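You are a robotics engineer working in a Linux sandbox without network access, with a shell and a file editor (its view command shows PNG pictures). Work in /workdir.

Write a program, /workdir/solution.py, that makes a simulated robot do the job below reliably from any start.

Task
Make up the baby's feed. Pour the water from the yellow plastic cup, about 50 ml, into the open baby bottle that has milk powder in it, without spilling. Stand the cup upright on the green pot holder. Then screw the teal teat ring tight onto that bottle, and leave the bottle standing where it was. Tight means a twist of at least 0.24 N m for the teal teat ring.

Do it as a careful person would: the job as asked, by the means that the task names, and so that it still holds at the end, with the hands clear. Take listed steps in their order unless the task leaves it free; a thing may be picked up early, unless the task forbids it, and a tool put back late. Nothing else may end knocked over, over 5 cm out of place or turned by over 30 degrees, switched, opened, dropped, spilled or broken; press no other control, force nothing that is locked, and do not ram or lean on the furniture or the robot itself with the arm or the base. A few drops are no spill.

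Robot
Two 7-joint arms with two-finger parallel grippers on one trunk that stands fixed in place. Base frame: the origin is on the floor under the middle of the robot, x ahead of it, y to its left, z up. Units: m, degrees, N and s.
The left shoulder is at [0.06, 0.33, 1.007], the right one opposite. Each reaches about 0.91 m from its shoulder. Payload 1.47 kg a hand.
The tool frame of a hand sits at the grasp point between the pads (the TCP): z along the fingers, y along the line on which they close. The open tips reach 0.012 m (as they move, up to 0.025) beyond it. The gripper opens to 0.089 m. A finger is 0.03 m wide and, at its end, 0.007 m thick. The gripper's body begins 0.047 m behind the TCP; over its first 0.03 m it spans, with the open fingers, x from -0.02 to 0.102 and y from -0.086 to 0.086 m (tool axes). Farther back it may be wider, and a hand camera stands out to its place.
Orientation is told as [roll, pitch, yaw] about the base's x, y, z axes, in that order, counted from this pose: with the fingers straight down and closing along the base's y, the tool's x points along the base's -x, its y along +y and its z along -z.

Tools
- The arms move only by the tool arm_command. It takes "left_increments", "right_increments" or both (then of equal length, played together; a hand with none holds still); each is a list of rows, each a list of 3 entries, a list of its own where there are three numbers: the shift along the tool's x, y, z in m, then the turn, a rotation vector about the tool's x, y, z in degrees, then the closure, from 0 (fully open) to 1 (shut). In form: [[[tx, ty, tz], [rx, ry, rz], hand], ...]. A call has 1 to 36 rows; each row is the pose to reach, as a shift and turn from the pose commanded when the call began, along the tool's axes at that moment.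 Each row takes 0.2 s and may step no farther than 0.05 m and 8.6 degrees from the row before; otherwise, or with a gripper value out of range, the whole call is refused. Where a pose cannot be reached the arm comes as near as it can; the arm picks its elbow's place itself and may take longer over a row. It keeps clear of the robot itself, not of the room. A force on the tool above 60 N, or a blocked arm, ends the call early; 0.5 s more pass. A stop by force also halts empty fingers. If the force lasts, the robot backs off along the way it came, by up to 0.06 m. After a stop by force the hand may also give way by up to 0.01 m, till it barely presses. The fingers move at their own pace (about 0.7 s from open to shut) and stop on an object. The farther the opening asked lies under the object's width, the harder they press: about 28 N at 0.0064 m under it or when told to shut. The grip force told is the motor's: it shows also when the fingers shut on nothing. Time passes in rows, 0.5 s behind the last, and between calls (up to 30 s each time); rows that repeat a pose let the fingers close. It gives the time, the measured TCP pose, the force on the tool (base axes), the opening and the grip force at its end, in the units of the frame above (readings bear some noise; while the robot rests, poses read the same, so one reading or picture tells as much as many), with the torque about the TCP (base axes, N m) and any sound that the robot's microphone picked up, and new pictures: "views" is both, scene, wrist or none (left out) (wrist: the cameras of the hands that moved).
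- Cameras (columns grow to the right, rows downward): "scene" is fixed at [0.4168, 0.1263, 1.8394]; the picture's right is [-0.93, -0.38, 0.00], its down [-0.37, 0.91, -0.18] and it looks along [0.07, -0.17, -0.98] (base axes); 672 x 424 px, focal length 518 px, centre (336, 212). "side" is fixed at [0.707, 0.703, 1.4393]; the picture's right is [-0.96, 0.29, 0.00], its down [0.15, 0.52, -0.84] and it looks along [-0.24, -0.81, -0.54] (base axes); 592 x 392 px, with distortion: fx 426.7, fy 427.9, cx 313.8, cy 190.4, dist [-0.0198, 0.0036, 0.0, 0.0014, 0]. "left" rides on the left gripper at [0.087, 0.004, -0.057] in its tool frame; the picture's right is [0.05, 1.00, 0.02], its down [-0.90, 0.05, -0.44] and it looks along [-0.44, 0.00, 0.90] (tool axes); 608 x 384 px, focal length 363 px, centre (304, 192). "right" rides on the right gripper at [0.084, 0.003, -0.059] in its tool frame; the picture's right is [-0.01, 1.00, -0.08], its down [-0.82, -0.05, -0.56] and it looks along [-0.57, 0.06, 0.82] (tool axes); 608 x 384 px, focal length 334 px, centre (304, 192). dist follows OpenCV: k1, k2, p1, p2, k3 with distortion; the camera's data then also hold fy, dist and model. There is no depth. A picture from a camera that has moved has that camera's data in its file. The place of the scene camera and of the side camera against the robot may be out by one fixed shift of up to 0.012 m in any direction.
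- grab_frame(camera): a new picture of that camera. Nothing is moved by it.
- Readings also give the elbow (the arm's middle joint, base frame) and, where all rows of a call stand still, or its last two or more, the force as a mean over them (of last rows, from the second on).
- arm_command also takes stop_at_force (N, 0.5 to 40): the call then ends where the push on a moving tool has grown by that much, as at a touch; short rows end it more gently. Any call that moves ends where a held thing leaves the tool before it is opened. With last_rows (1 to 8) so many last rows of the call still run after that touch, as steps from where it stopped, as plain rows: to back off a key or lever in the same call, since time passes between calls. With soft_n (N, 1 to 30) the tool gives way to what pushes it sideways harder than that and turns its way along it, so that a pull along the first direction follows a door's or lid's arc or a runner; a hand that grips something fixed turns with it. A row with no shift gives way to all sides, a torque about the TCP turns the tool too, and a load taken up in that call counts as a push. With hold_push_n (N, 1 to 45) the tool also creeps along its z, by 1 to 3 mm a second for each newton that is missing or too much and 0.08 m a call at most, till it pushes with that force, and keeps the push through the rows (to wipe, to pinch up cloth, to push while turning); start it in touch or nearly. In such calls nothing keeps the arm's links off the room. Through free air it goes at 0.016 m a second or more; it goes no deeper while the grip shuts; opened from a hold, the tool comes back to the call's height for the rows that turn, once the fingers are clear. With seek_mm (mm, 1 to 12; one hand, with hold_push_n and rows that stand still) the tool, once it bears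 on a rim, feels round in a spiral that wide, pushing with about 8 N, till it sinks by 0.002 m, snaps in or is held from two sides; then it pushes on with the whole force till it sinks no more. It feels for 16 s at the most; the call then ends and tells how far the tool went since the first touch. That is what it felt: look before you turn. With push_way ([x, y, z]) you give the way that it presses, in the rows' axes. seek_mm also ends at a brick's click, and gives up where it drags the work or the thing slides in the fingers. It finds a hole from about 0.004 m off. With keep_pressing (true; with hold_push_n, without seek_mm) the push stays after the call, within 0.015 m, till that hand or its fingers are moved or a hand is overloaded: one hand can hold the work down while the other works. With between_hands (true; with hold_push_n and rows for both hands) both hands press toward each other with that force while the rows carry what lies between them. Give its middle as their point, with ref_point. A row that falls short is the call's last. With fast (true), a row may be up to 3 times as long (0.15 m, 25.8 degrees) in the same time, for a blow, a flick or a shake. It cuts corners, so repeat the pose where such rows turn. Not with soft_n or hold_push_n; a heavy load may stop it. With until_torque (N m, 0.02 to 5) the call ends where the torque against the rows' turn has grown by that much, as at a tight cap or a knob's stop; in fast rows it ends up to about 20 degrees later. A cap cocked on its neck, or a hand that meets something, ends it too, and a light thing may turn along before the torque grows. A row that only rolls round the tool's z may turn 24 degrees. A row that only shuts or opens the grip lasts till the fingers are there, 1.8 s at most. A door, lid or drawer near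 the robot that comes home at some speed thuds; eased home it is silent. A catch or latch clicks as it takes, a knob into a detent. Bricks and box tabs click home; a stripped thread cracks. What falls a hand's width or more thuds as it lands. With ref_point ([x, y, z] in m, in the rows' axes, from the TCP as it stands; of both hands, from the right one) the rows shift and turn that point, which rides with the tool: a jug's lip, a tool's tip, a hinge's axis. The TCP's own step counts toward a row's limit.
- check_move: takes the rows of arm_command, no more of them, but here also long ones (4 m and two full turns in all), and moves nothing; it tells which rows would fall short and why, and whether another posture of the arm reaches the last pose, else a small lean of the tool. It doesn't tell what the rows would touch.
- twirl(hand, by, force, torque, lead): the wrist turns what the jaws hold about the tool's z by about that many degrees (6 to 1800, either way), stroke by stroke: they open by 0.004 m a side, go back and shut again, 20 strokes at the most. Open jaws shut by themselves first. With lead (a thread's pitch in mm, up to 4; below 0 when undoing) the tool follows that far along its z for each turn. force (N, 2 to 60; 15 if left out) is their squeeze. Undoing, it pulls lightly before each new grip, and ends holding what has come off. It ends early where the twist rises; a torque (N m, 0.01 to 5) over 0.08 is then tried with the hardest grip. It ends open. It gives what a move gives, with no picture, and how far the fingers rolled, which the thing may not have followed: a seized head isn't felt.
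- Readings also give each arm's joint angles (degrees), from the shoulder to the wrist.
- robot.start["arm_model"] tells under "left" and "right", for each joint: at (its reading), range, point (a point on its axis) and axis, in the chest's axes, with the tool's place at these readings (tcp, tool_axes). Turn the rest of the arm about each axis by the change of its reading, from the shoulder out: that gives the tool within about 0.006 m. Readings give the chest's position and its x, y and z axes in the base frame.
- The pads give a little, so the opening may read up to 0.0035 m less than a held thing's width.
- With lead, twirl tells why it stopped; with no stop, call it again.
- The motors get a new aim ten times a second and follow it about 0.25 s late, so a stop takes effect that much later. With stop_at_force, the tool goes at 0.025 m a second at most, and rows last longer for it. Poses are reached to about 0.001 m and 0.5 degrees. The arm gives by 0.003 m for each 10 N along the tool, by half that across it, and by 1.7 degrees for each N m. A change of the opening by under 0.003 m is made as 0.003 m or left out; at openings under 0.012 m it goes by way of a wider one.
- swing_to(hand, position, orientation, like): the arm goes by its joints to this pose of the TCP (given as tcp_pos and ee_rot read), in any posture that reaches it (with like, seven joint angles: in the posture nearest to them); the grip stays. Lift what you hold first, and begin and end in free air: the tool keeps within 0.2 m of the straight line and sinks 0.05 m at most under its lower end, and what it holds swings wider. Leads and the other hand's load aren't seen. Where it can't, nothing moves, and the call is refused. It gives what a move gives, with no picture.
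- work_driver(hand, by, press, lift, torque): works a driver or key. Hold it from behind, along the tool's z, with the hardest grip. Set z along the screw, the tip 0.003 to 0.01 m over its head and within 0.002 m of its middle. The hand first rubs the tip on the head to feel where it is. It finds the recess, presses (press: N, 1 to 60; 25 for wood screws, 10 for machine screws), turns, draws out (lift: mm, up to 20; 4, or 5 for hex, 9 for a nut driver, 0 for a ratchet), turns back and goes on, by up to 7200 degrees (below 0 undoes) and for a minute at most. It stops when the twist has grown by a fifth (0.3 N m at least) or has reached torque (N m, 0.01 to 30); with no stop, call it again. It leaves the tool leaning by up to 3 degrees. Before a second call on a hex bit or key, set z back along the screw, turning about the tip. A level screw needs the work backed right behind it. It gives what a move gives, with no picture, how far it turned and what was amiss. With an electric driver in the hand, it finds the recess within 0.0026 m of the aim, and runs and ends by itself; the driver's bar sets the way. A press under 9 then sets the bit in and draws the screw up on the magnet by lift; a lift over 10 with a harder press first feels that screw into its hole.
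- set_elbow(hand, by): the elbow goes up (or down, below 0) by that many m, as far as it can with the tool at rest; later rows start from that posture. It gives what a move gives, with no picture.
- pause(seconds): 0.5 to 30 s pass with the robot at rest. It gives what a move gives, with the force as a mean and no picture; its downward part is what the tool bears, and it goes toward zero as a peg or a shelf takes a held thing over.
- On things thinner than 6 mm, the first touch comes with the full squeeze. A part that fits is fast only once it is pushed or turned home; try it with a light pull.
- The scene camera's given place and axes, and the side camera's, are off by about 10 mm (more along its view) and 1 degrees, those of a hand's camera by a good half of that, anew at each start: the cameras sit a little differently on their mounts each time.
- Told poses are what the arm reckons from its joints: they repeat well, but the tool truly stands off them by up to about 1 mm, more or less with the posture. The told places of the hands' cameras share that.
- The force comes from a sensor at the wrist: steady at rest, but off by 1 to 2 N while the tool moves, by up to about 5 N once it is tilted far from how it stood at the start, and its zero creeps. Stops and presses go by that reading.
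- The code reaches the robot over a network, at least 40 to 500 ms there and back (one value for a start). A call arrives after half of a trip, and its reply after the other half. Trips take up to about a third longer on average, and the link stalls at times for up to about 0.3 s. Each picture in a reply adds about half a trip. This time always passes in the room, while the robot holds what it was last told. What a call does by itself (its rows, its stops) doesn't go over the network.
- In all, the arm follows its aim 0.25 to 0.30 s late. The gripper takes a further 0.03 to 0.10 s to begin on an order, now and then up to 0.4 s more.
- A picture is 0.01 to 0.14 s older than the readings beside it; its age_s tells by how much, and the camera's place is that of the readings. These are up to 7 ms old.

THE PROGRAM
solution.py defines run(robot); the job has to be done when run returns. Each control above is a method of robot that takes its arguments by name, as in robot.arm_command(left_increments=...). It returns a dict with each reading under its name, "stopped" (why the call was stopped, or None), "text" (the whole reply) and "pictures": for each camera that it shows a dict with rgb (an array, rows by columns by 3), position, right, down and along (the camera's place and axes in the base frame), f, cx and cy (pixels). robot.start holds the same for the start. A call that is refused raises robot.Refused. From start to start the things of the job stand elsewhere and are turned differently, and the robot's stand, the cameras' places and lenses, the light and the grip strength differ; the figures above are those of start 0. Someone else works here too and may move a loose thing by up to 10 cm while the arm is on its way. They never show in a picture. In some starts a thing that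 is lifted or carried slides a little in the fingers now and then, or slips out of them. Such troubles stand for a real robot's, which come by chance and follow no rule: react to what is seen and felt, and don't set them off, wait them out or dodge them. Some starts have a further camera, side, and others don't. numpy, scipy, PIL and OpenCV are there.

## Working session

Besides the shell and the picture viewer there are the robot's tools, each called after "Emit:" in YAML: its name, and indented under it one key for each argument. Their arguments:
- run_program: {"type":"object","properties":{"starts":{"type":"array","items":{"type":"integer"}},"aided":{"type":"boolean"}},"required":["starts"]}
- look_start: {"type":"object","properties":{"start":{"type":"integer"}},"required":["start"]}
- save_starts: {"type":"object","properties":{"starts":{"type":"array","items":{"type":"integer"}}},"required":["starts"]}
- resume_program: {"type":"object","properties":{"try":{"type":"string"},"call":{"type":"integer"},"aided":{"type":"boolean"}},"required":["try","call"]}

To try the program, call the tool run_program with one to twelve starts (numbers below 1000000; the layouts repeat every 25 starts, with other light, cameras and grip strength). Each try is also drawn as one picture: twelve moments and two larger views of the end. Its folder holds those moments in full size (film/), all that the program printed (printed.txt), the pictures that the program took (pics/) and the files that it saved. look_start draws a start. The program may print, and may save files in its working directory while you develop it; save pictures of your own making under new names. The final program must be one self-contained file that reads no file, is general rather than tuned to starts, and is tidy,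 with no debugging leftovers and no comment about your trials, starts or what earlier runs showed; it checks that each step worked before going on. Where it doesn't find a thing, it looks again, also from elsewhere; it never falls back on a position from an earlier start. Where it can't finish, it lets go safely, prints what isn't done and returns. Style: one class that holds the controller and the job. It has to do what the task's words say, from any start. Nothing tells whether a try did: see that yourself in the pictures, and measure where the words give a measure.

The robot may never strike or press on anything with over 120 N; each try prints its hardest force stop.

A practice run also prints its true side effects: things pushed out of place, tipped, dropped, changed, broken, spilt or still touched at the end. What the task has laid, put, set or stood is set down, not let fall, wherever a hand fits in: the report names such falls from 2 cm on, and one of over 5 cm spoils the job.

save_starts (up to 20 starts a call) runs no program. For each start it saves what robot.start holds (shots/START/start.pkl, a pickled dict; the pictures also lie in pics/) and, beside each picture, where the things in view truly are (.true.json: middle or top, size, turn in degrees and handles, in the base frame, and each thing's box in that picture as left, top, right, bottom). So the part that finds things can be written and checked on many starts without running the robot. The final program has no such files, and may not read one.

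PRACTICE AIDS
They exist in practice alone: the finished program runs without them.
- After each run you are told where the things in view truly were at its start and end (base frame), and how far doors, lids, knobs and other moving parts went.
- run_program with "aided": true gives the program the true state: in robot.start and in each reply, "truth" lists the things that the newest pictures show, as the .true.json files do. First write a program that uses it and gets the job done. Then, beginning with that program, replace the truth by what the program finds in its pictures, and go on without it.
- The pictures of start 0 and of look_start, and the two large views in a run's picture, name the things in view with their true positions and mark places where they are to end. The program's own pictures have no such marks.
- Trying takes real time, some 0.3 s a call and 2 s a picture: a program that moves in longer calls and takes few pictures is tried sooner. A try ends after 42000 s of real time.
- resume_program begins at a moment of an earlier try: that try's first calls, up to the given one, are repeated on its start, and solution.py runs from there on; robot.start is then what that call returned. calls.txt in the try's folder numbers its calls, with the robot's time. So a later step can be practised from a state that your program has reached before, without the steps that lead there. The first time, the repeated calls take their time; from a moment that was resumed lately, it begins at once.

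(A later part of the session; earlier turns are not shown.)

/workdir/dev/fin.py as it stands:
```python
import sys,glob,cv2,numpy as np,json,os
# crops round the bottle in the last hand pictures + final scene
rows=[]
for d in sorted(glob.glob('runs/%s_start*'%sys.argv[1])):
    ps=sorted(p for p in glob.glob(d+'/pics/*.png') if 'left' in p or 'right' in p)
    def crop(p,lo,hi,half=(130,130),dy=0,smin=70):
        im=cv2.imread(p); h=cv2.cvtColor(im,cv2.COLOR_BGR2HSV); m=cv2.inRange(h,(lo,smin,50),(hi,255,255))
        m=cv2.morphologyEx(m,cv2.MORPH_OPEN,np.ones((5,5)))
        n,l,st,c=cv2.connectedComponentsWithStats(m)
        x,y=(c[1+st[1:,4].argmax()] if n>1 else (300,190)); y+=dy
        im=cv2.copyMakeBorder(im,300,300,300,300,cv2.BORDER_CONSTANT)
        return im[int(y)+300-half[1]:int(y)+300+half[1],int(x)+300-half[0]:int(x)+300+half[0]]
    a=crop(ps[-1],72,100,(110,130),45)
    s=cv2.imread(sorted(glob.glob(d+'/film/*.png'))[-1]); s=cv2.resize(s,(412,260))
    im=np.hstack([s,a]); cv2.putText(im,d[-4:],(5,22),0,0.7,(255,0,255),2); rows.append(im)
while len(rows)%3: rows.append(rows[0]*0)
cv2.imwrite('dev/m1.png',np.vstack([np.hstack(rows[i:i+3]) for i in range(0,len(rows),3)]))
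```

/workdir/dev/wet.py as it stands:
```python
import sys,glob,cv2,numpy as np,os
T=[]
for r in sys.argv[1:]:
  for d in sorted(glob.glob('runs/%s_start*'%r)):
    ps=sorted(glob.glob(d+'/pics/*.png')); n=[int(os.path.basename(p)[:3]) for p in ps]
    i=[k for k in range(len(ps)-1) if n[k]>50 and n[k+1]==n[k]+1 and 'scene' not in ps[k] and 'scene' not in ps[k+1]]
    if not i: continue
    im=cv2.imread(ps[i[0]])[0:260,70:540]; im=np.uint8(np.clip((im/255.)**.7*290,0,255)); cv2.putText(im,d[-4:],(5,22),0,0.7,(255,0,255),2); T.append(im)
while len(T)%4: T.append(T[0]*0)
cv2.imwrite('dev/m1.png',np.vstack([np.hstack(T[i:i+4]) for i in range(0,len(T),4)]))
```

View /workdir/dev/m1.png

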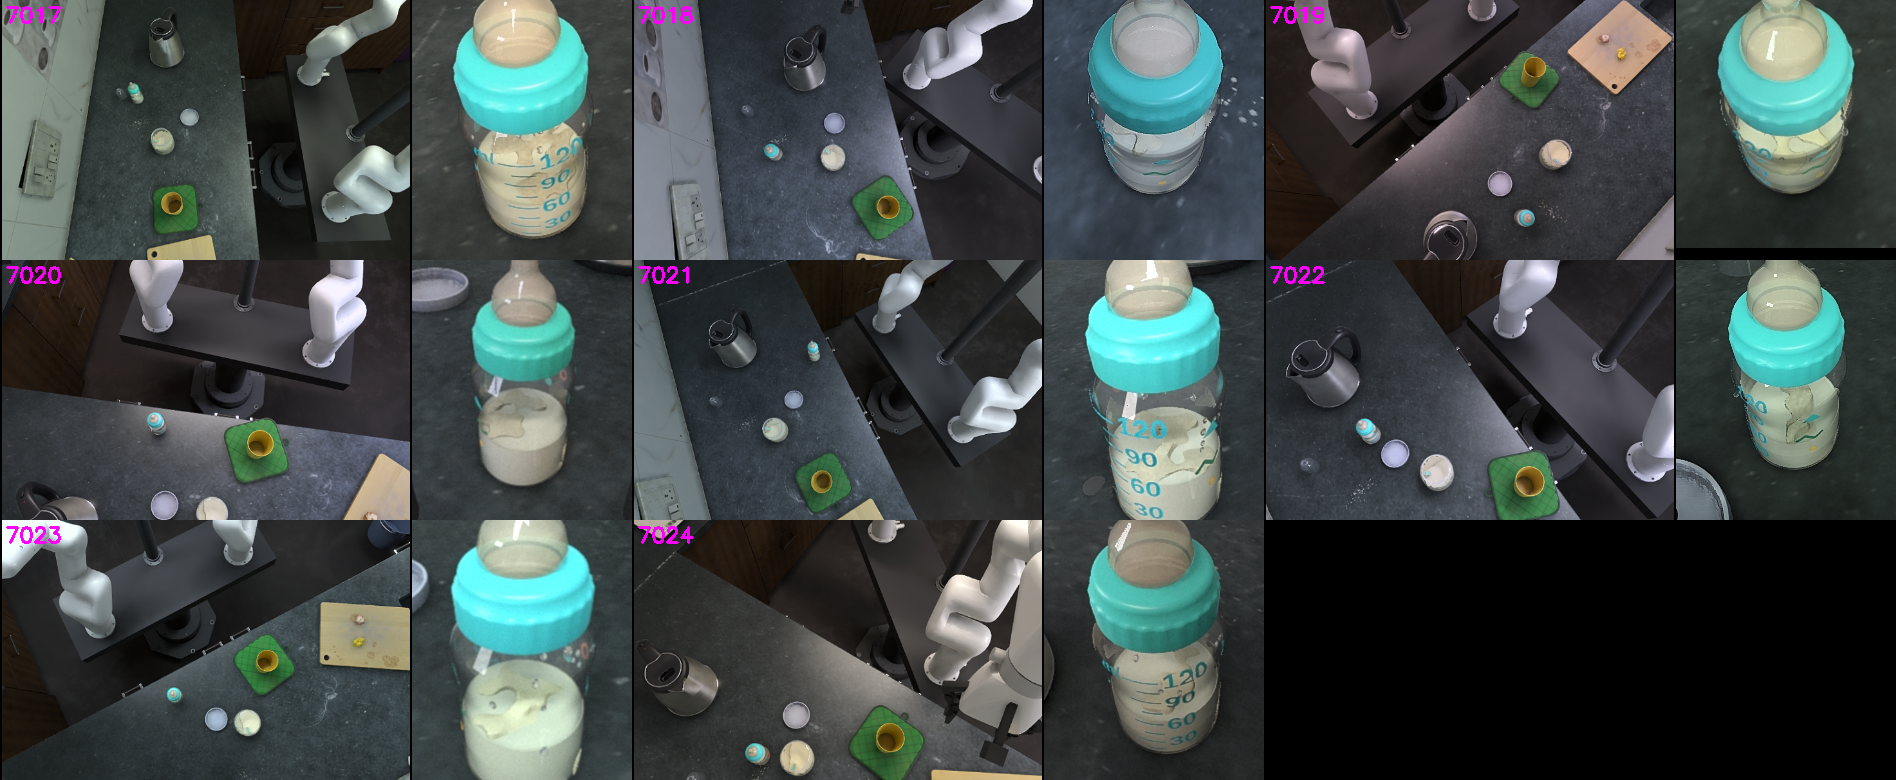

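View /workdir/dev/m2.png

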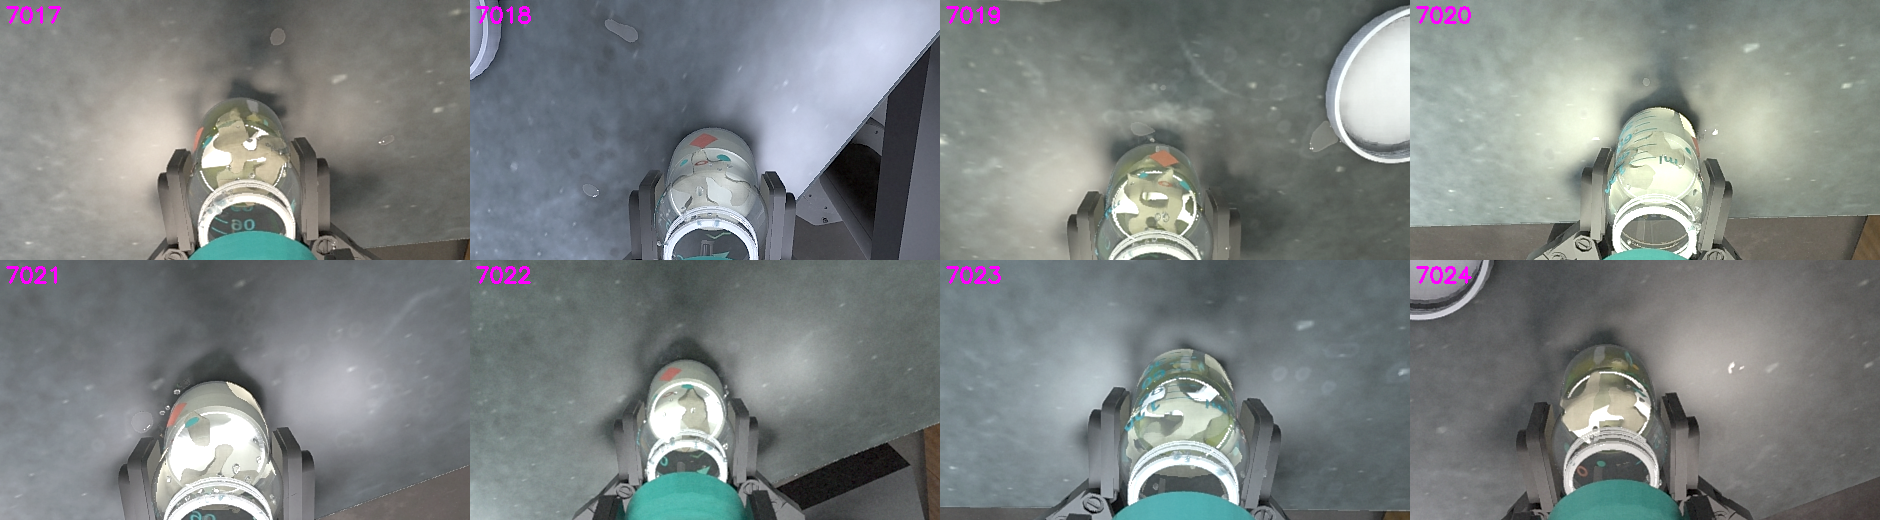

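Emit:
run_program:
  starts: [8000,8001,8002,8003,8004,8005,8006,8007,8008]

```text
start 8000: the program ran to its end; ended at 395 s after 190 calls; force stops 0; side effects: none; picture: runs/059_start8000/film.png
truly, at the start (base frame, m): plastic cup middle [0.481, -0.121, 0.904], turned 179.0 degrees; baby bottle middle [0.619, -0.03, 0.9], turned 118.0 degrees; pot holder middle [0.645, 0.214, 0.86], turned 109.0 degrees; teal teat ring middle [0.537, -0.205, 0.881], turned -100.0 degrees
truly, at the end (base frame, m): plastic cup middle [0.646, 0.205, 0.914], turned -131.0 degrees; baby bottle middle [0.619, -0.03, 0.9], turned 117.0 degrees; pot holder middle [0.645, 0.214, 0.86], turned 109.0 degrees
truly, parts that move: kettle lid turns from 0 (shut) to 80 (open) degrees: -0 at the start, -0 to -0 on the way, -0 at the end; kettle switch turns from 0 (shut) to 12 (open) degrees: 0 at the start, 0 to 0 on the way, 0 at the end; right middle cupboard door turns from 0 (shut) to 92 (open) degrees: 0 at the start, 0 to 0 on the way, 0 at the end
The ring is tight at 0.45 N m after 790 degrees.
The feed is made up.

start 8001: the program ran to its end; ended at 423 s after 227 calls; force stops 0; side effects: none; picture: runs/059_start8001/film.png
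truly, at the start (base frame, m): plastic cup middle [0.415, 0.072, 0.896], turned -10.0 degrees; baby bottle middle [0.609, -0.259, 0.892], turned -86.0 degrees; pot holder middle [0.67, 0.179, 0.852], turned -155.0 degrees; kettle switch middle [0.581, -0.389, 1.035], turned to 0.0 degrees (shut 0.0, open 12.0); jar lid middle [0.607, -0.084, 0.853], turned -142.0 degrees
truly, at the end (base frame, m): plastic cup middle [0.674, 0.173, 0.907], turned 26.0 degrees; baby bottle middle [0.61, -0.259, 0.892], turned -86.0 degrees; pot holder middle [0.67, 0.179, 0.852], turned -155.0 degrees; kettle switch middle [0.581, -0.389, 1.035], turned to 0.0 degrees (shut 0.0, open 12.0)
truly, parts that move: kettle switch turns from 0 (shut) to 12 (open) degrees: 0 at the start, 0 to 0 on the way, 0 at the end; right socket switch turns from -7 (shut) to 7 (open) degrees: -7 at the start, -7 to -7 on the way, -7 at the end; left socket switch turns from -7 (shut) to 7 (open) degrees: -7 at the start, -7 to -7 on the way, -7 at the end; kettle lid turns from 0 (shut) to 80 (open) degrees: -0 at the start, -0 to -0 on the way, -0 at the end
The ring is tight at 0.39 N m after 833 degrees.
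The feed is made up.

start 8002: the program ran to its end; ended at 420 s after 226 calls; force stops 0; side effects: none; picture: runs/059_start8002/film.png
truly, at the start (base frame, m): plastic cup middle [0.573, -0.164, 0.903], turned 67.0 degrees; baby bottle middle [0.707, -0.244, 0.899], turned -10.0 degrees; pot holder middle [0.515, 0.212, 0.859], turned 83.0 degrees
truly, at the end (base frame, m): plastic cup middle [0.524, 0.208, 0.913], turned 132.0 degrees; baby bottle middle [0.705, -0.246, 0.899], turned -9.0 degrees; pot holder middle [0.515, 0.212, 0.859], turned 83.0 degrees; kettle switch middle [0.612, -0.509, 1.041], turned to 0.0 degrees (shut 0.0, open 12.0)
truly, parts that move: kettle switch turns from 0 (shut) to 12 (open) degrees: 0 at the start, 0 to 0 on the way, 0 at the end; kettle lid turns from 0 (shut) to 80 (open) degrees: -0 at the start, -0 to -0 on the way, -0 at the end
The ring is tight at 0.37 N m after 791 degrees.
The feed is made up.

start 8003: the program ran to its end; ended at 354 s after 190 calls; force stops 0; side effects: none; picture: runs/059_start8003/film.png
truly, at the start (base frame, m): plastic cup middle [0.498, -0.25, 0.9], turned -68.0 degrees; baby bottle middle [0.561, -0.134, 0.896], turned -107.0 degrees; pot holder middle [0.704, 0.227, 0.856], turned -1.0 degrees; kettle switch middle [0.682, -0.404, 1.038], turned to 0.0 degrees (shut 0.0, open 12.0); teal teat ring middle [0.644, -0.219, 0.877], turned -121.0 degrees
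truly, at the end (base frame, m): plastic cup middle [0.698, 0.221, 0.91], turned -22.0 degrees; baby bottle middle [0.56, -0.135, 0.896], turned -107.0 degrees; pot holder middle [0.704, 0.227, 0.856], turned -1.0 degrees
truly, parts that move: kettle switch turns from 0 (shut) to 12 (open) degrees: 0 at the start, 0 to 0 on the way, 0 at the end; kettle lid turns from 0 (shut) to 80 (open) degrees: -0 at the start, -0 to -0 on the way, -0 at the end
The ring is tight at 0.38 N m after 788 degrees.
The feed is made up.

start 8004: the program ran to its end; ended at 464 s after 228 calls; force stops 0; side effects: none; picture: runs/059_start8004/film.png
truly, at the start (base frame, m): plastic cup middle [0.432, -0.246, 0.895], turned 38.0 degrees; baby bottle middle [0.786, -0.171, 0.891], turned -71.0 degrees; pot holder middle [0.821, 0.161, 0.85], turned 98.0 degrees; milk powder jar middle [0.68, 0.039, 0.892], turned -97.0 degrees
truly, at the end (base frame, m): plastic cup middle [0.819, 0.158, 0.905], turned 56.0 degrees; baby bottle middle [0.783, -0.168, 0.891], turned -69.0 degrees; pot holder middle [0.821, 0.161, 0.85], turned 98.0 degrees
truly, parts that move: ceiling light switch turns from -7 (shut) to 7 (open) degrees: 7 at the start, 7 to 7 on the way, 7 at the end; sink light switch turns from -7 (shut) to 7 (open) degrees: -7 at the start, -7 to -7 on the way, -7 at the end; right socket switch turns from -7 (shut) to 7 (open) degrees: -7 at the start, -7 to -7 on the way, -7 at the end; left socket switch turns from -7 (shut) to 7 (open) degrees: -7 at the start, -7 to -7 on the way, -7 at the end; kettle switch turns from 0 (shut) to 12 (open) degrees: 0 at the start, 0 to 0 on the way, 0 at the end; kettle lid turns from 0 (shut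) to 80 (open) degrees: -0 at the start, -0 to -0 on the way, -0 at the end
The ring is tight at 0.41 N m after 786 degrees.
The feed is made up.

start 8005: the program ran to its end; ended at 388 s after 193 calls; force stops 0; side effects: none; picture: runs/059_start8005/film.png
truly, at the start (base frame, m): plastic cup middle [0.568, -0.031, 0.9], turned -43.0 degrees; baby bottle middle [0.52, -0.152, 0.896], turned -105.0 degrees; pot holder middle [0.568, 0.297, 0.855], turned -145.0 degrees; teal teat ring middle [0.59, -0.189, 0.877], turned -125.0 degrees
truly, at the end (base frame, m): plastic cup middle [0.564, 0.291, 0.91], turned -40.0 degrees; baby bottle middle [0.52, -0.151, 0.896], turned -106.0 degrees; pot holder middle [0.569, 0.297, 0.855], turned -145.0 degrees
truly, parts that move: right socket switch turns from -7 (shut) to 7 (open) degrees: -7 at the start, -7 to -7 on the way, -7 at the end; left socket switch turns from -7 (shut) to 7 (open) degrees: -7 at the start, -7 to -7 on the way, -7 at the end; kettle lid turns from 0 (shut) to 80 (open) degrees: -0 at the start, -0 to -0 on the way, -0 at the end; kettle switch turns from 0 (shut) to 12 (open) degrees: 0 at the start, 0 to 0 on the way, 0 at the end
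The ring is tight at 0.43 N m after 790 degrees.
The feed is made up.

start 8006: the program ran to its end; ended at 486 s after 228 calls; force stops 0; side effects: none; picture: runs/059_start8006/film.png
truly, at the start (base frame, m): plastic cup middle [0.458, 0.343, 0.903], turned -131.0 degrees; baby bottle middle [0.716, 0.515, 0.899], turned 93.0 degrees; pot holder middle [0.276, 0.535, 0.858], turned 18.0 degrees; milk powder jar middle [0.537, 0.466, 0.9], turned -97.0 degrees; measuring scoop middle [0.557, 0.46, 0.893], turned 172.0 degrees
truly, at the end (base frame, m): plastic cup middle [0.279, 0.531, 0.913], turned -60.0 degrees; baby bottle middle [0.716, 0.516, 0.899], turned 92.0 degrees; pot holder middle [0.276, 0.535, 0.858], turned 18.0 degrees
truly, parts that move: ceiling light switch turns from -7 (shut) to 7 (open) degrees: 7 at the start, 7 to 7 on the way, 7 at the end; sink light switch turns from -7 (shut) to 7 (open) degrees: -7 at the start, -7 to -7 on the way, -7 at the end; left socket switch turns from -7 (shut) to 7 (open) degrees: -7 at the start, -7 to -7 on the way, -7 at the end; right socket switch turns from -7 (shut) to 7 (open) degrees: -7 at the start, -7 to -7 on the way, -7 at the end; kettle lid turns from 0 (shut) to 80 (open) degrees: -0 at the start, -0 to -0 on the way, -0 at the end; kettle switch turns from 0 (shut) to 12 (open) degrees: 0 at the start, 0 to 0 on the way, 0 at the end
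The ring is tight at 0.39 N m after 788 degrees.
The feed is made up.

start 8007: the program ran to its end; ended at 395 s after 194 calls; force stops 0; side effects: none; picture: runs/059_start8007/film.png
truly, at the start (base frame, m): plastic cup middle [0.58, 0.092, 0.897], turned -3.0 degrees; baby bottle middle [0.515, -0.112, 0.893], turned 31.0 degrees; pot holder middle [0.653, 0.254, 0.853], turned -82.0 degrees; teal teat ring middle [0.519, -0.199, 0.874], turned -112.0 degrees
truly, at the end (base frame, m): plastic cup middle [0.651, 0.251, 0.907], turned -8.0 degrees; baby bottle middle [0.515, -0.112, 0.893], turned 31.0 degrees; pot holder middle [0.653, 0.254, 0.853], turned -82.0 degrees
truly, parts that move: kettle switch turns from 0 (shut) to 12 (open) degrees: 0 at the start, 0 to 0 on the way, 0 at the end; kettle lid turns from 0 (shut) to 80 (open) degrees: -0 at the start, -0 to -0 on the way, -0 at the end; left socket switch turns from -7 (shut) to 7 (open) degrees: -7 at the start, -7 to -7 on the way, -7 at the end; right middle cupboard door turns from 0 (shut) to 92 (open) degrees: 0 at the start, 0 to 0 on the way, 0 at the end
The ring is tight at 0.45 N m after 793 degrees.
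The feed is made up.

start 8008: the program ran to its end; ended at 360 s after 193 calls; force stops 0; side effects: none; picture: runs/059_start8008/film.png
truly, at the start (base frame, m): plastic cup middle [0.453, -0.073, 0.902], turned -3.0 degrees; baby bottle middle [0.47, -0.292, 0.898], turned 173.0 degrees; pot holder middle [0.588, 0.126, 0.858], turned 108.0 degrees; kettle switch middle [0.647, -0.431, 1.04], turned to 0.0 degrees (shut 0.0, open 12.0); teal teat ring middle [0.567, -0.307, 0.879], turned -133.0 degrees
truly, at the end (base frame, m): plastic cup middle [0.584, 0.121, 0.913], turned 2.0 degrees; baby bottle middle [0.47, -0.291, 0.898], turned 171.0 degrees; pot holder middle [0.588, 0.126, 0.858], turned 108.0 degrees
truly, parts that move: kettle switch turns from 0 (shut) to 12 (open) degrees: 0 at the start, 0 to 0 on the way, 0 at the end; kettle lid turns from 0 (shut) to 80 (open) degrees: -0 at the start, -0 to -0 on the way, -0 at the end
The ring is tight at 0.44 N m after 791 degrees.
The feed is made up.
```

```bash
cd /workdir; python dev/wet.py 059; cp dev/m1.png dev/m2.png; python dev/fin.py 059; cmp solution.py dev/sol_057.py && echo same; grep -c "^class " solution.py; grep -n -E "^import|^from|open\(|truth|pickle|imwrite" solution.py; grep -il -E "leant|blocked" runs/05[789]_*/*.txt; cat runs/05[789]_*/printed.txt | grep -v "ring is tight" | sort | uniq -c
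```

```text
same
1
7:import itertools
8:import warnings
9:from types import SimpleNamespace
11:import cv2
12:import numpy as np
13:from scipy import ndimage
14:from scipy.optimize import least_squares
15:from scipy.spatial.distance import cdist
16:from scipy.spatial.transform import Rotation
     25 The feed is made up.
      1 Trouble: the left arm cannot go on to the cup from this posture
      2 Trouble: the ring slipped out of the right hand
```

View /workdir/dev/m1.png

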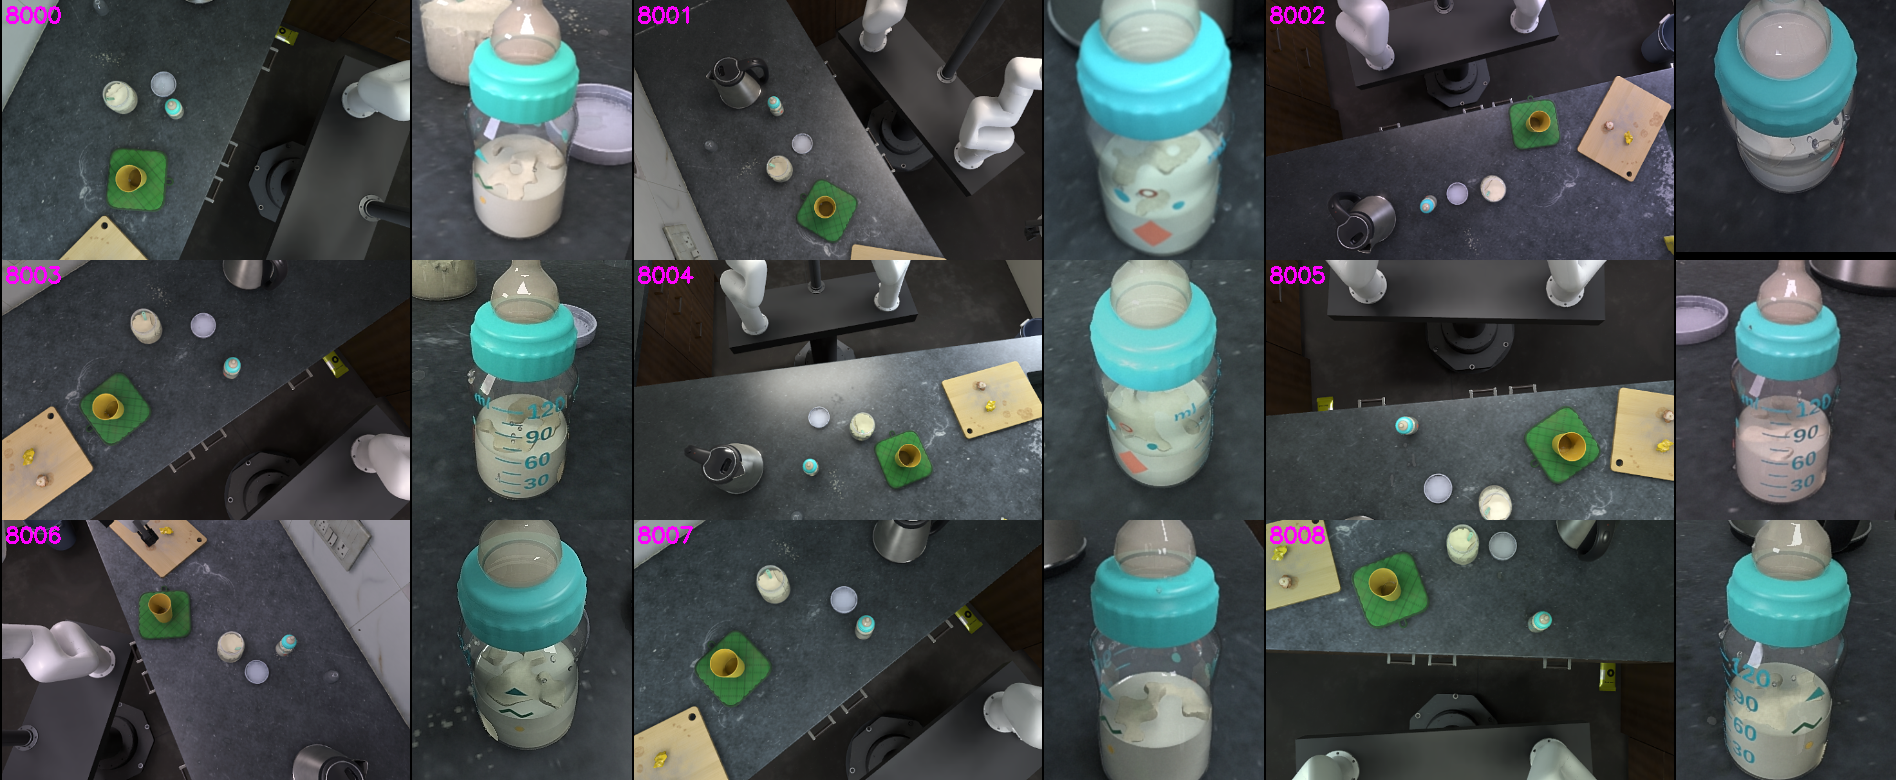

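View /workdir/dev/m2.png

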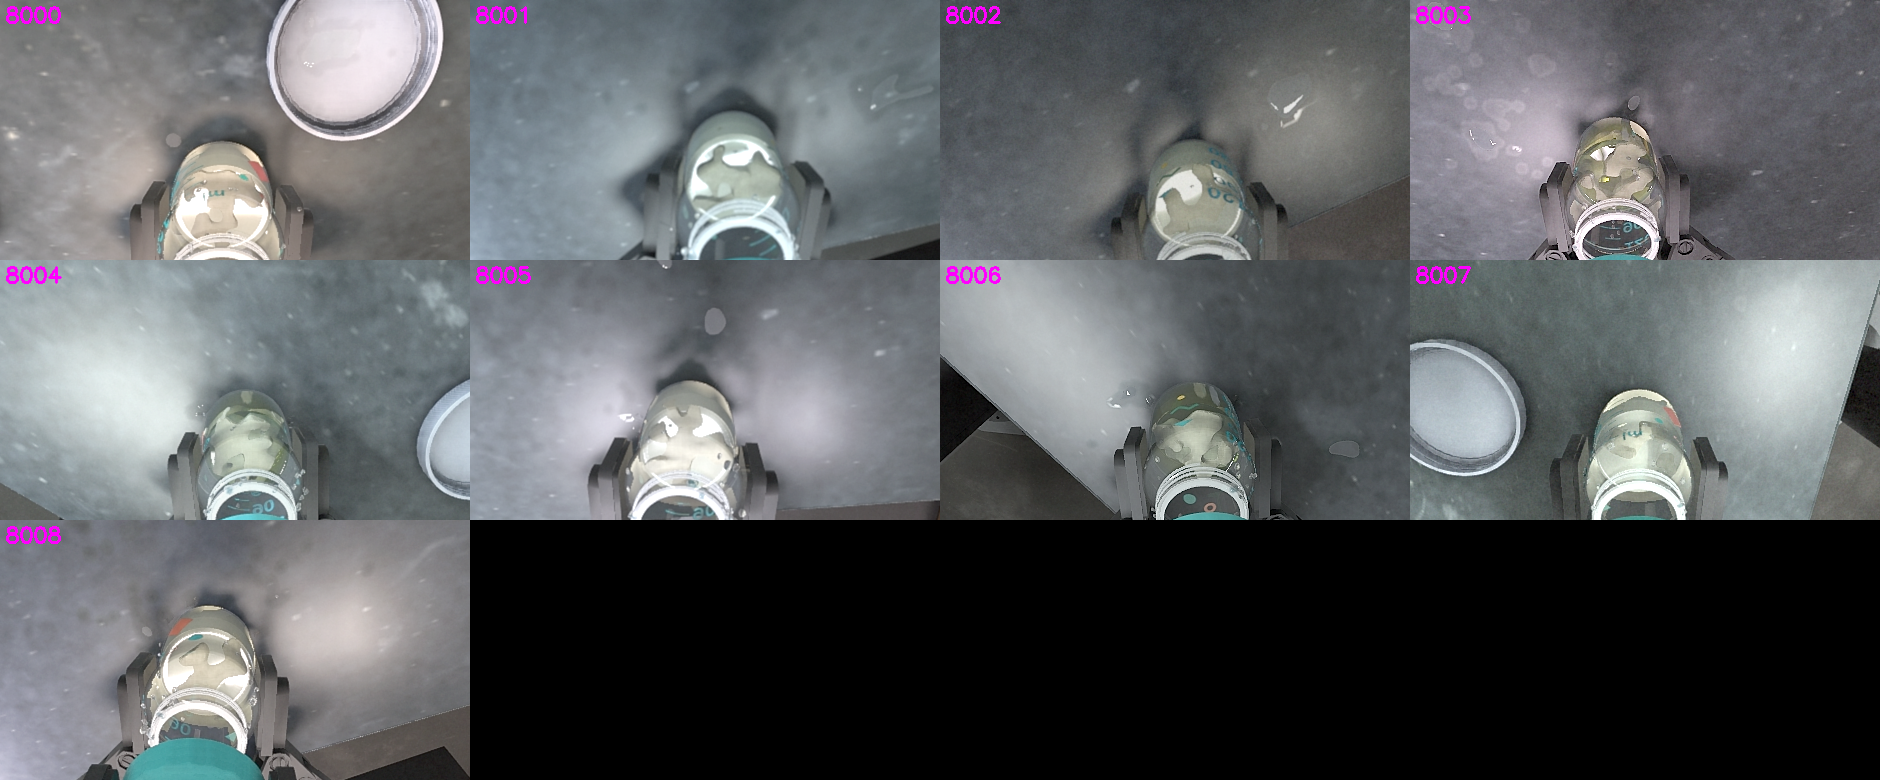

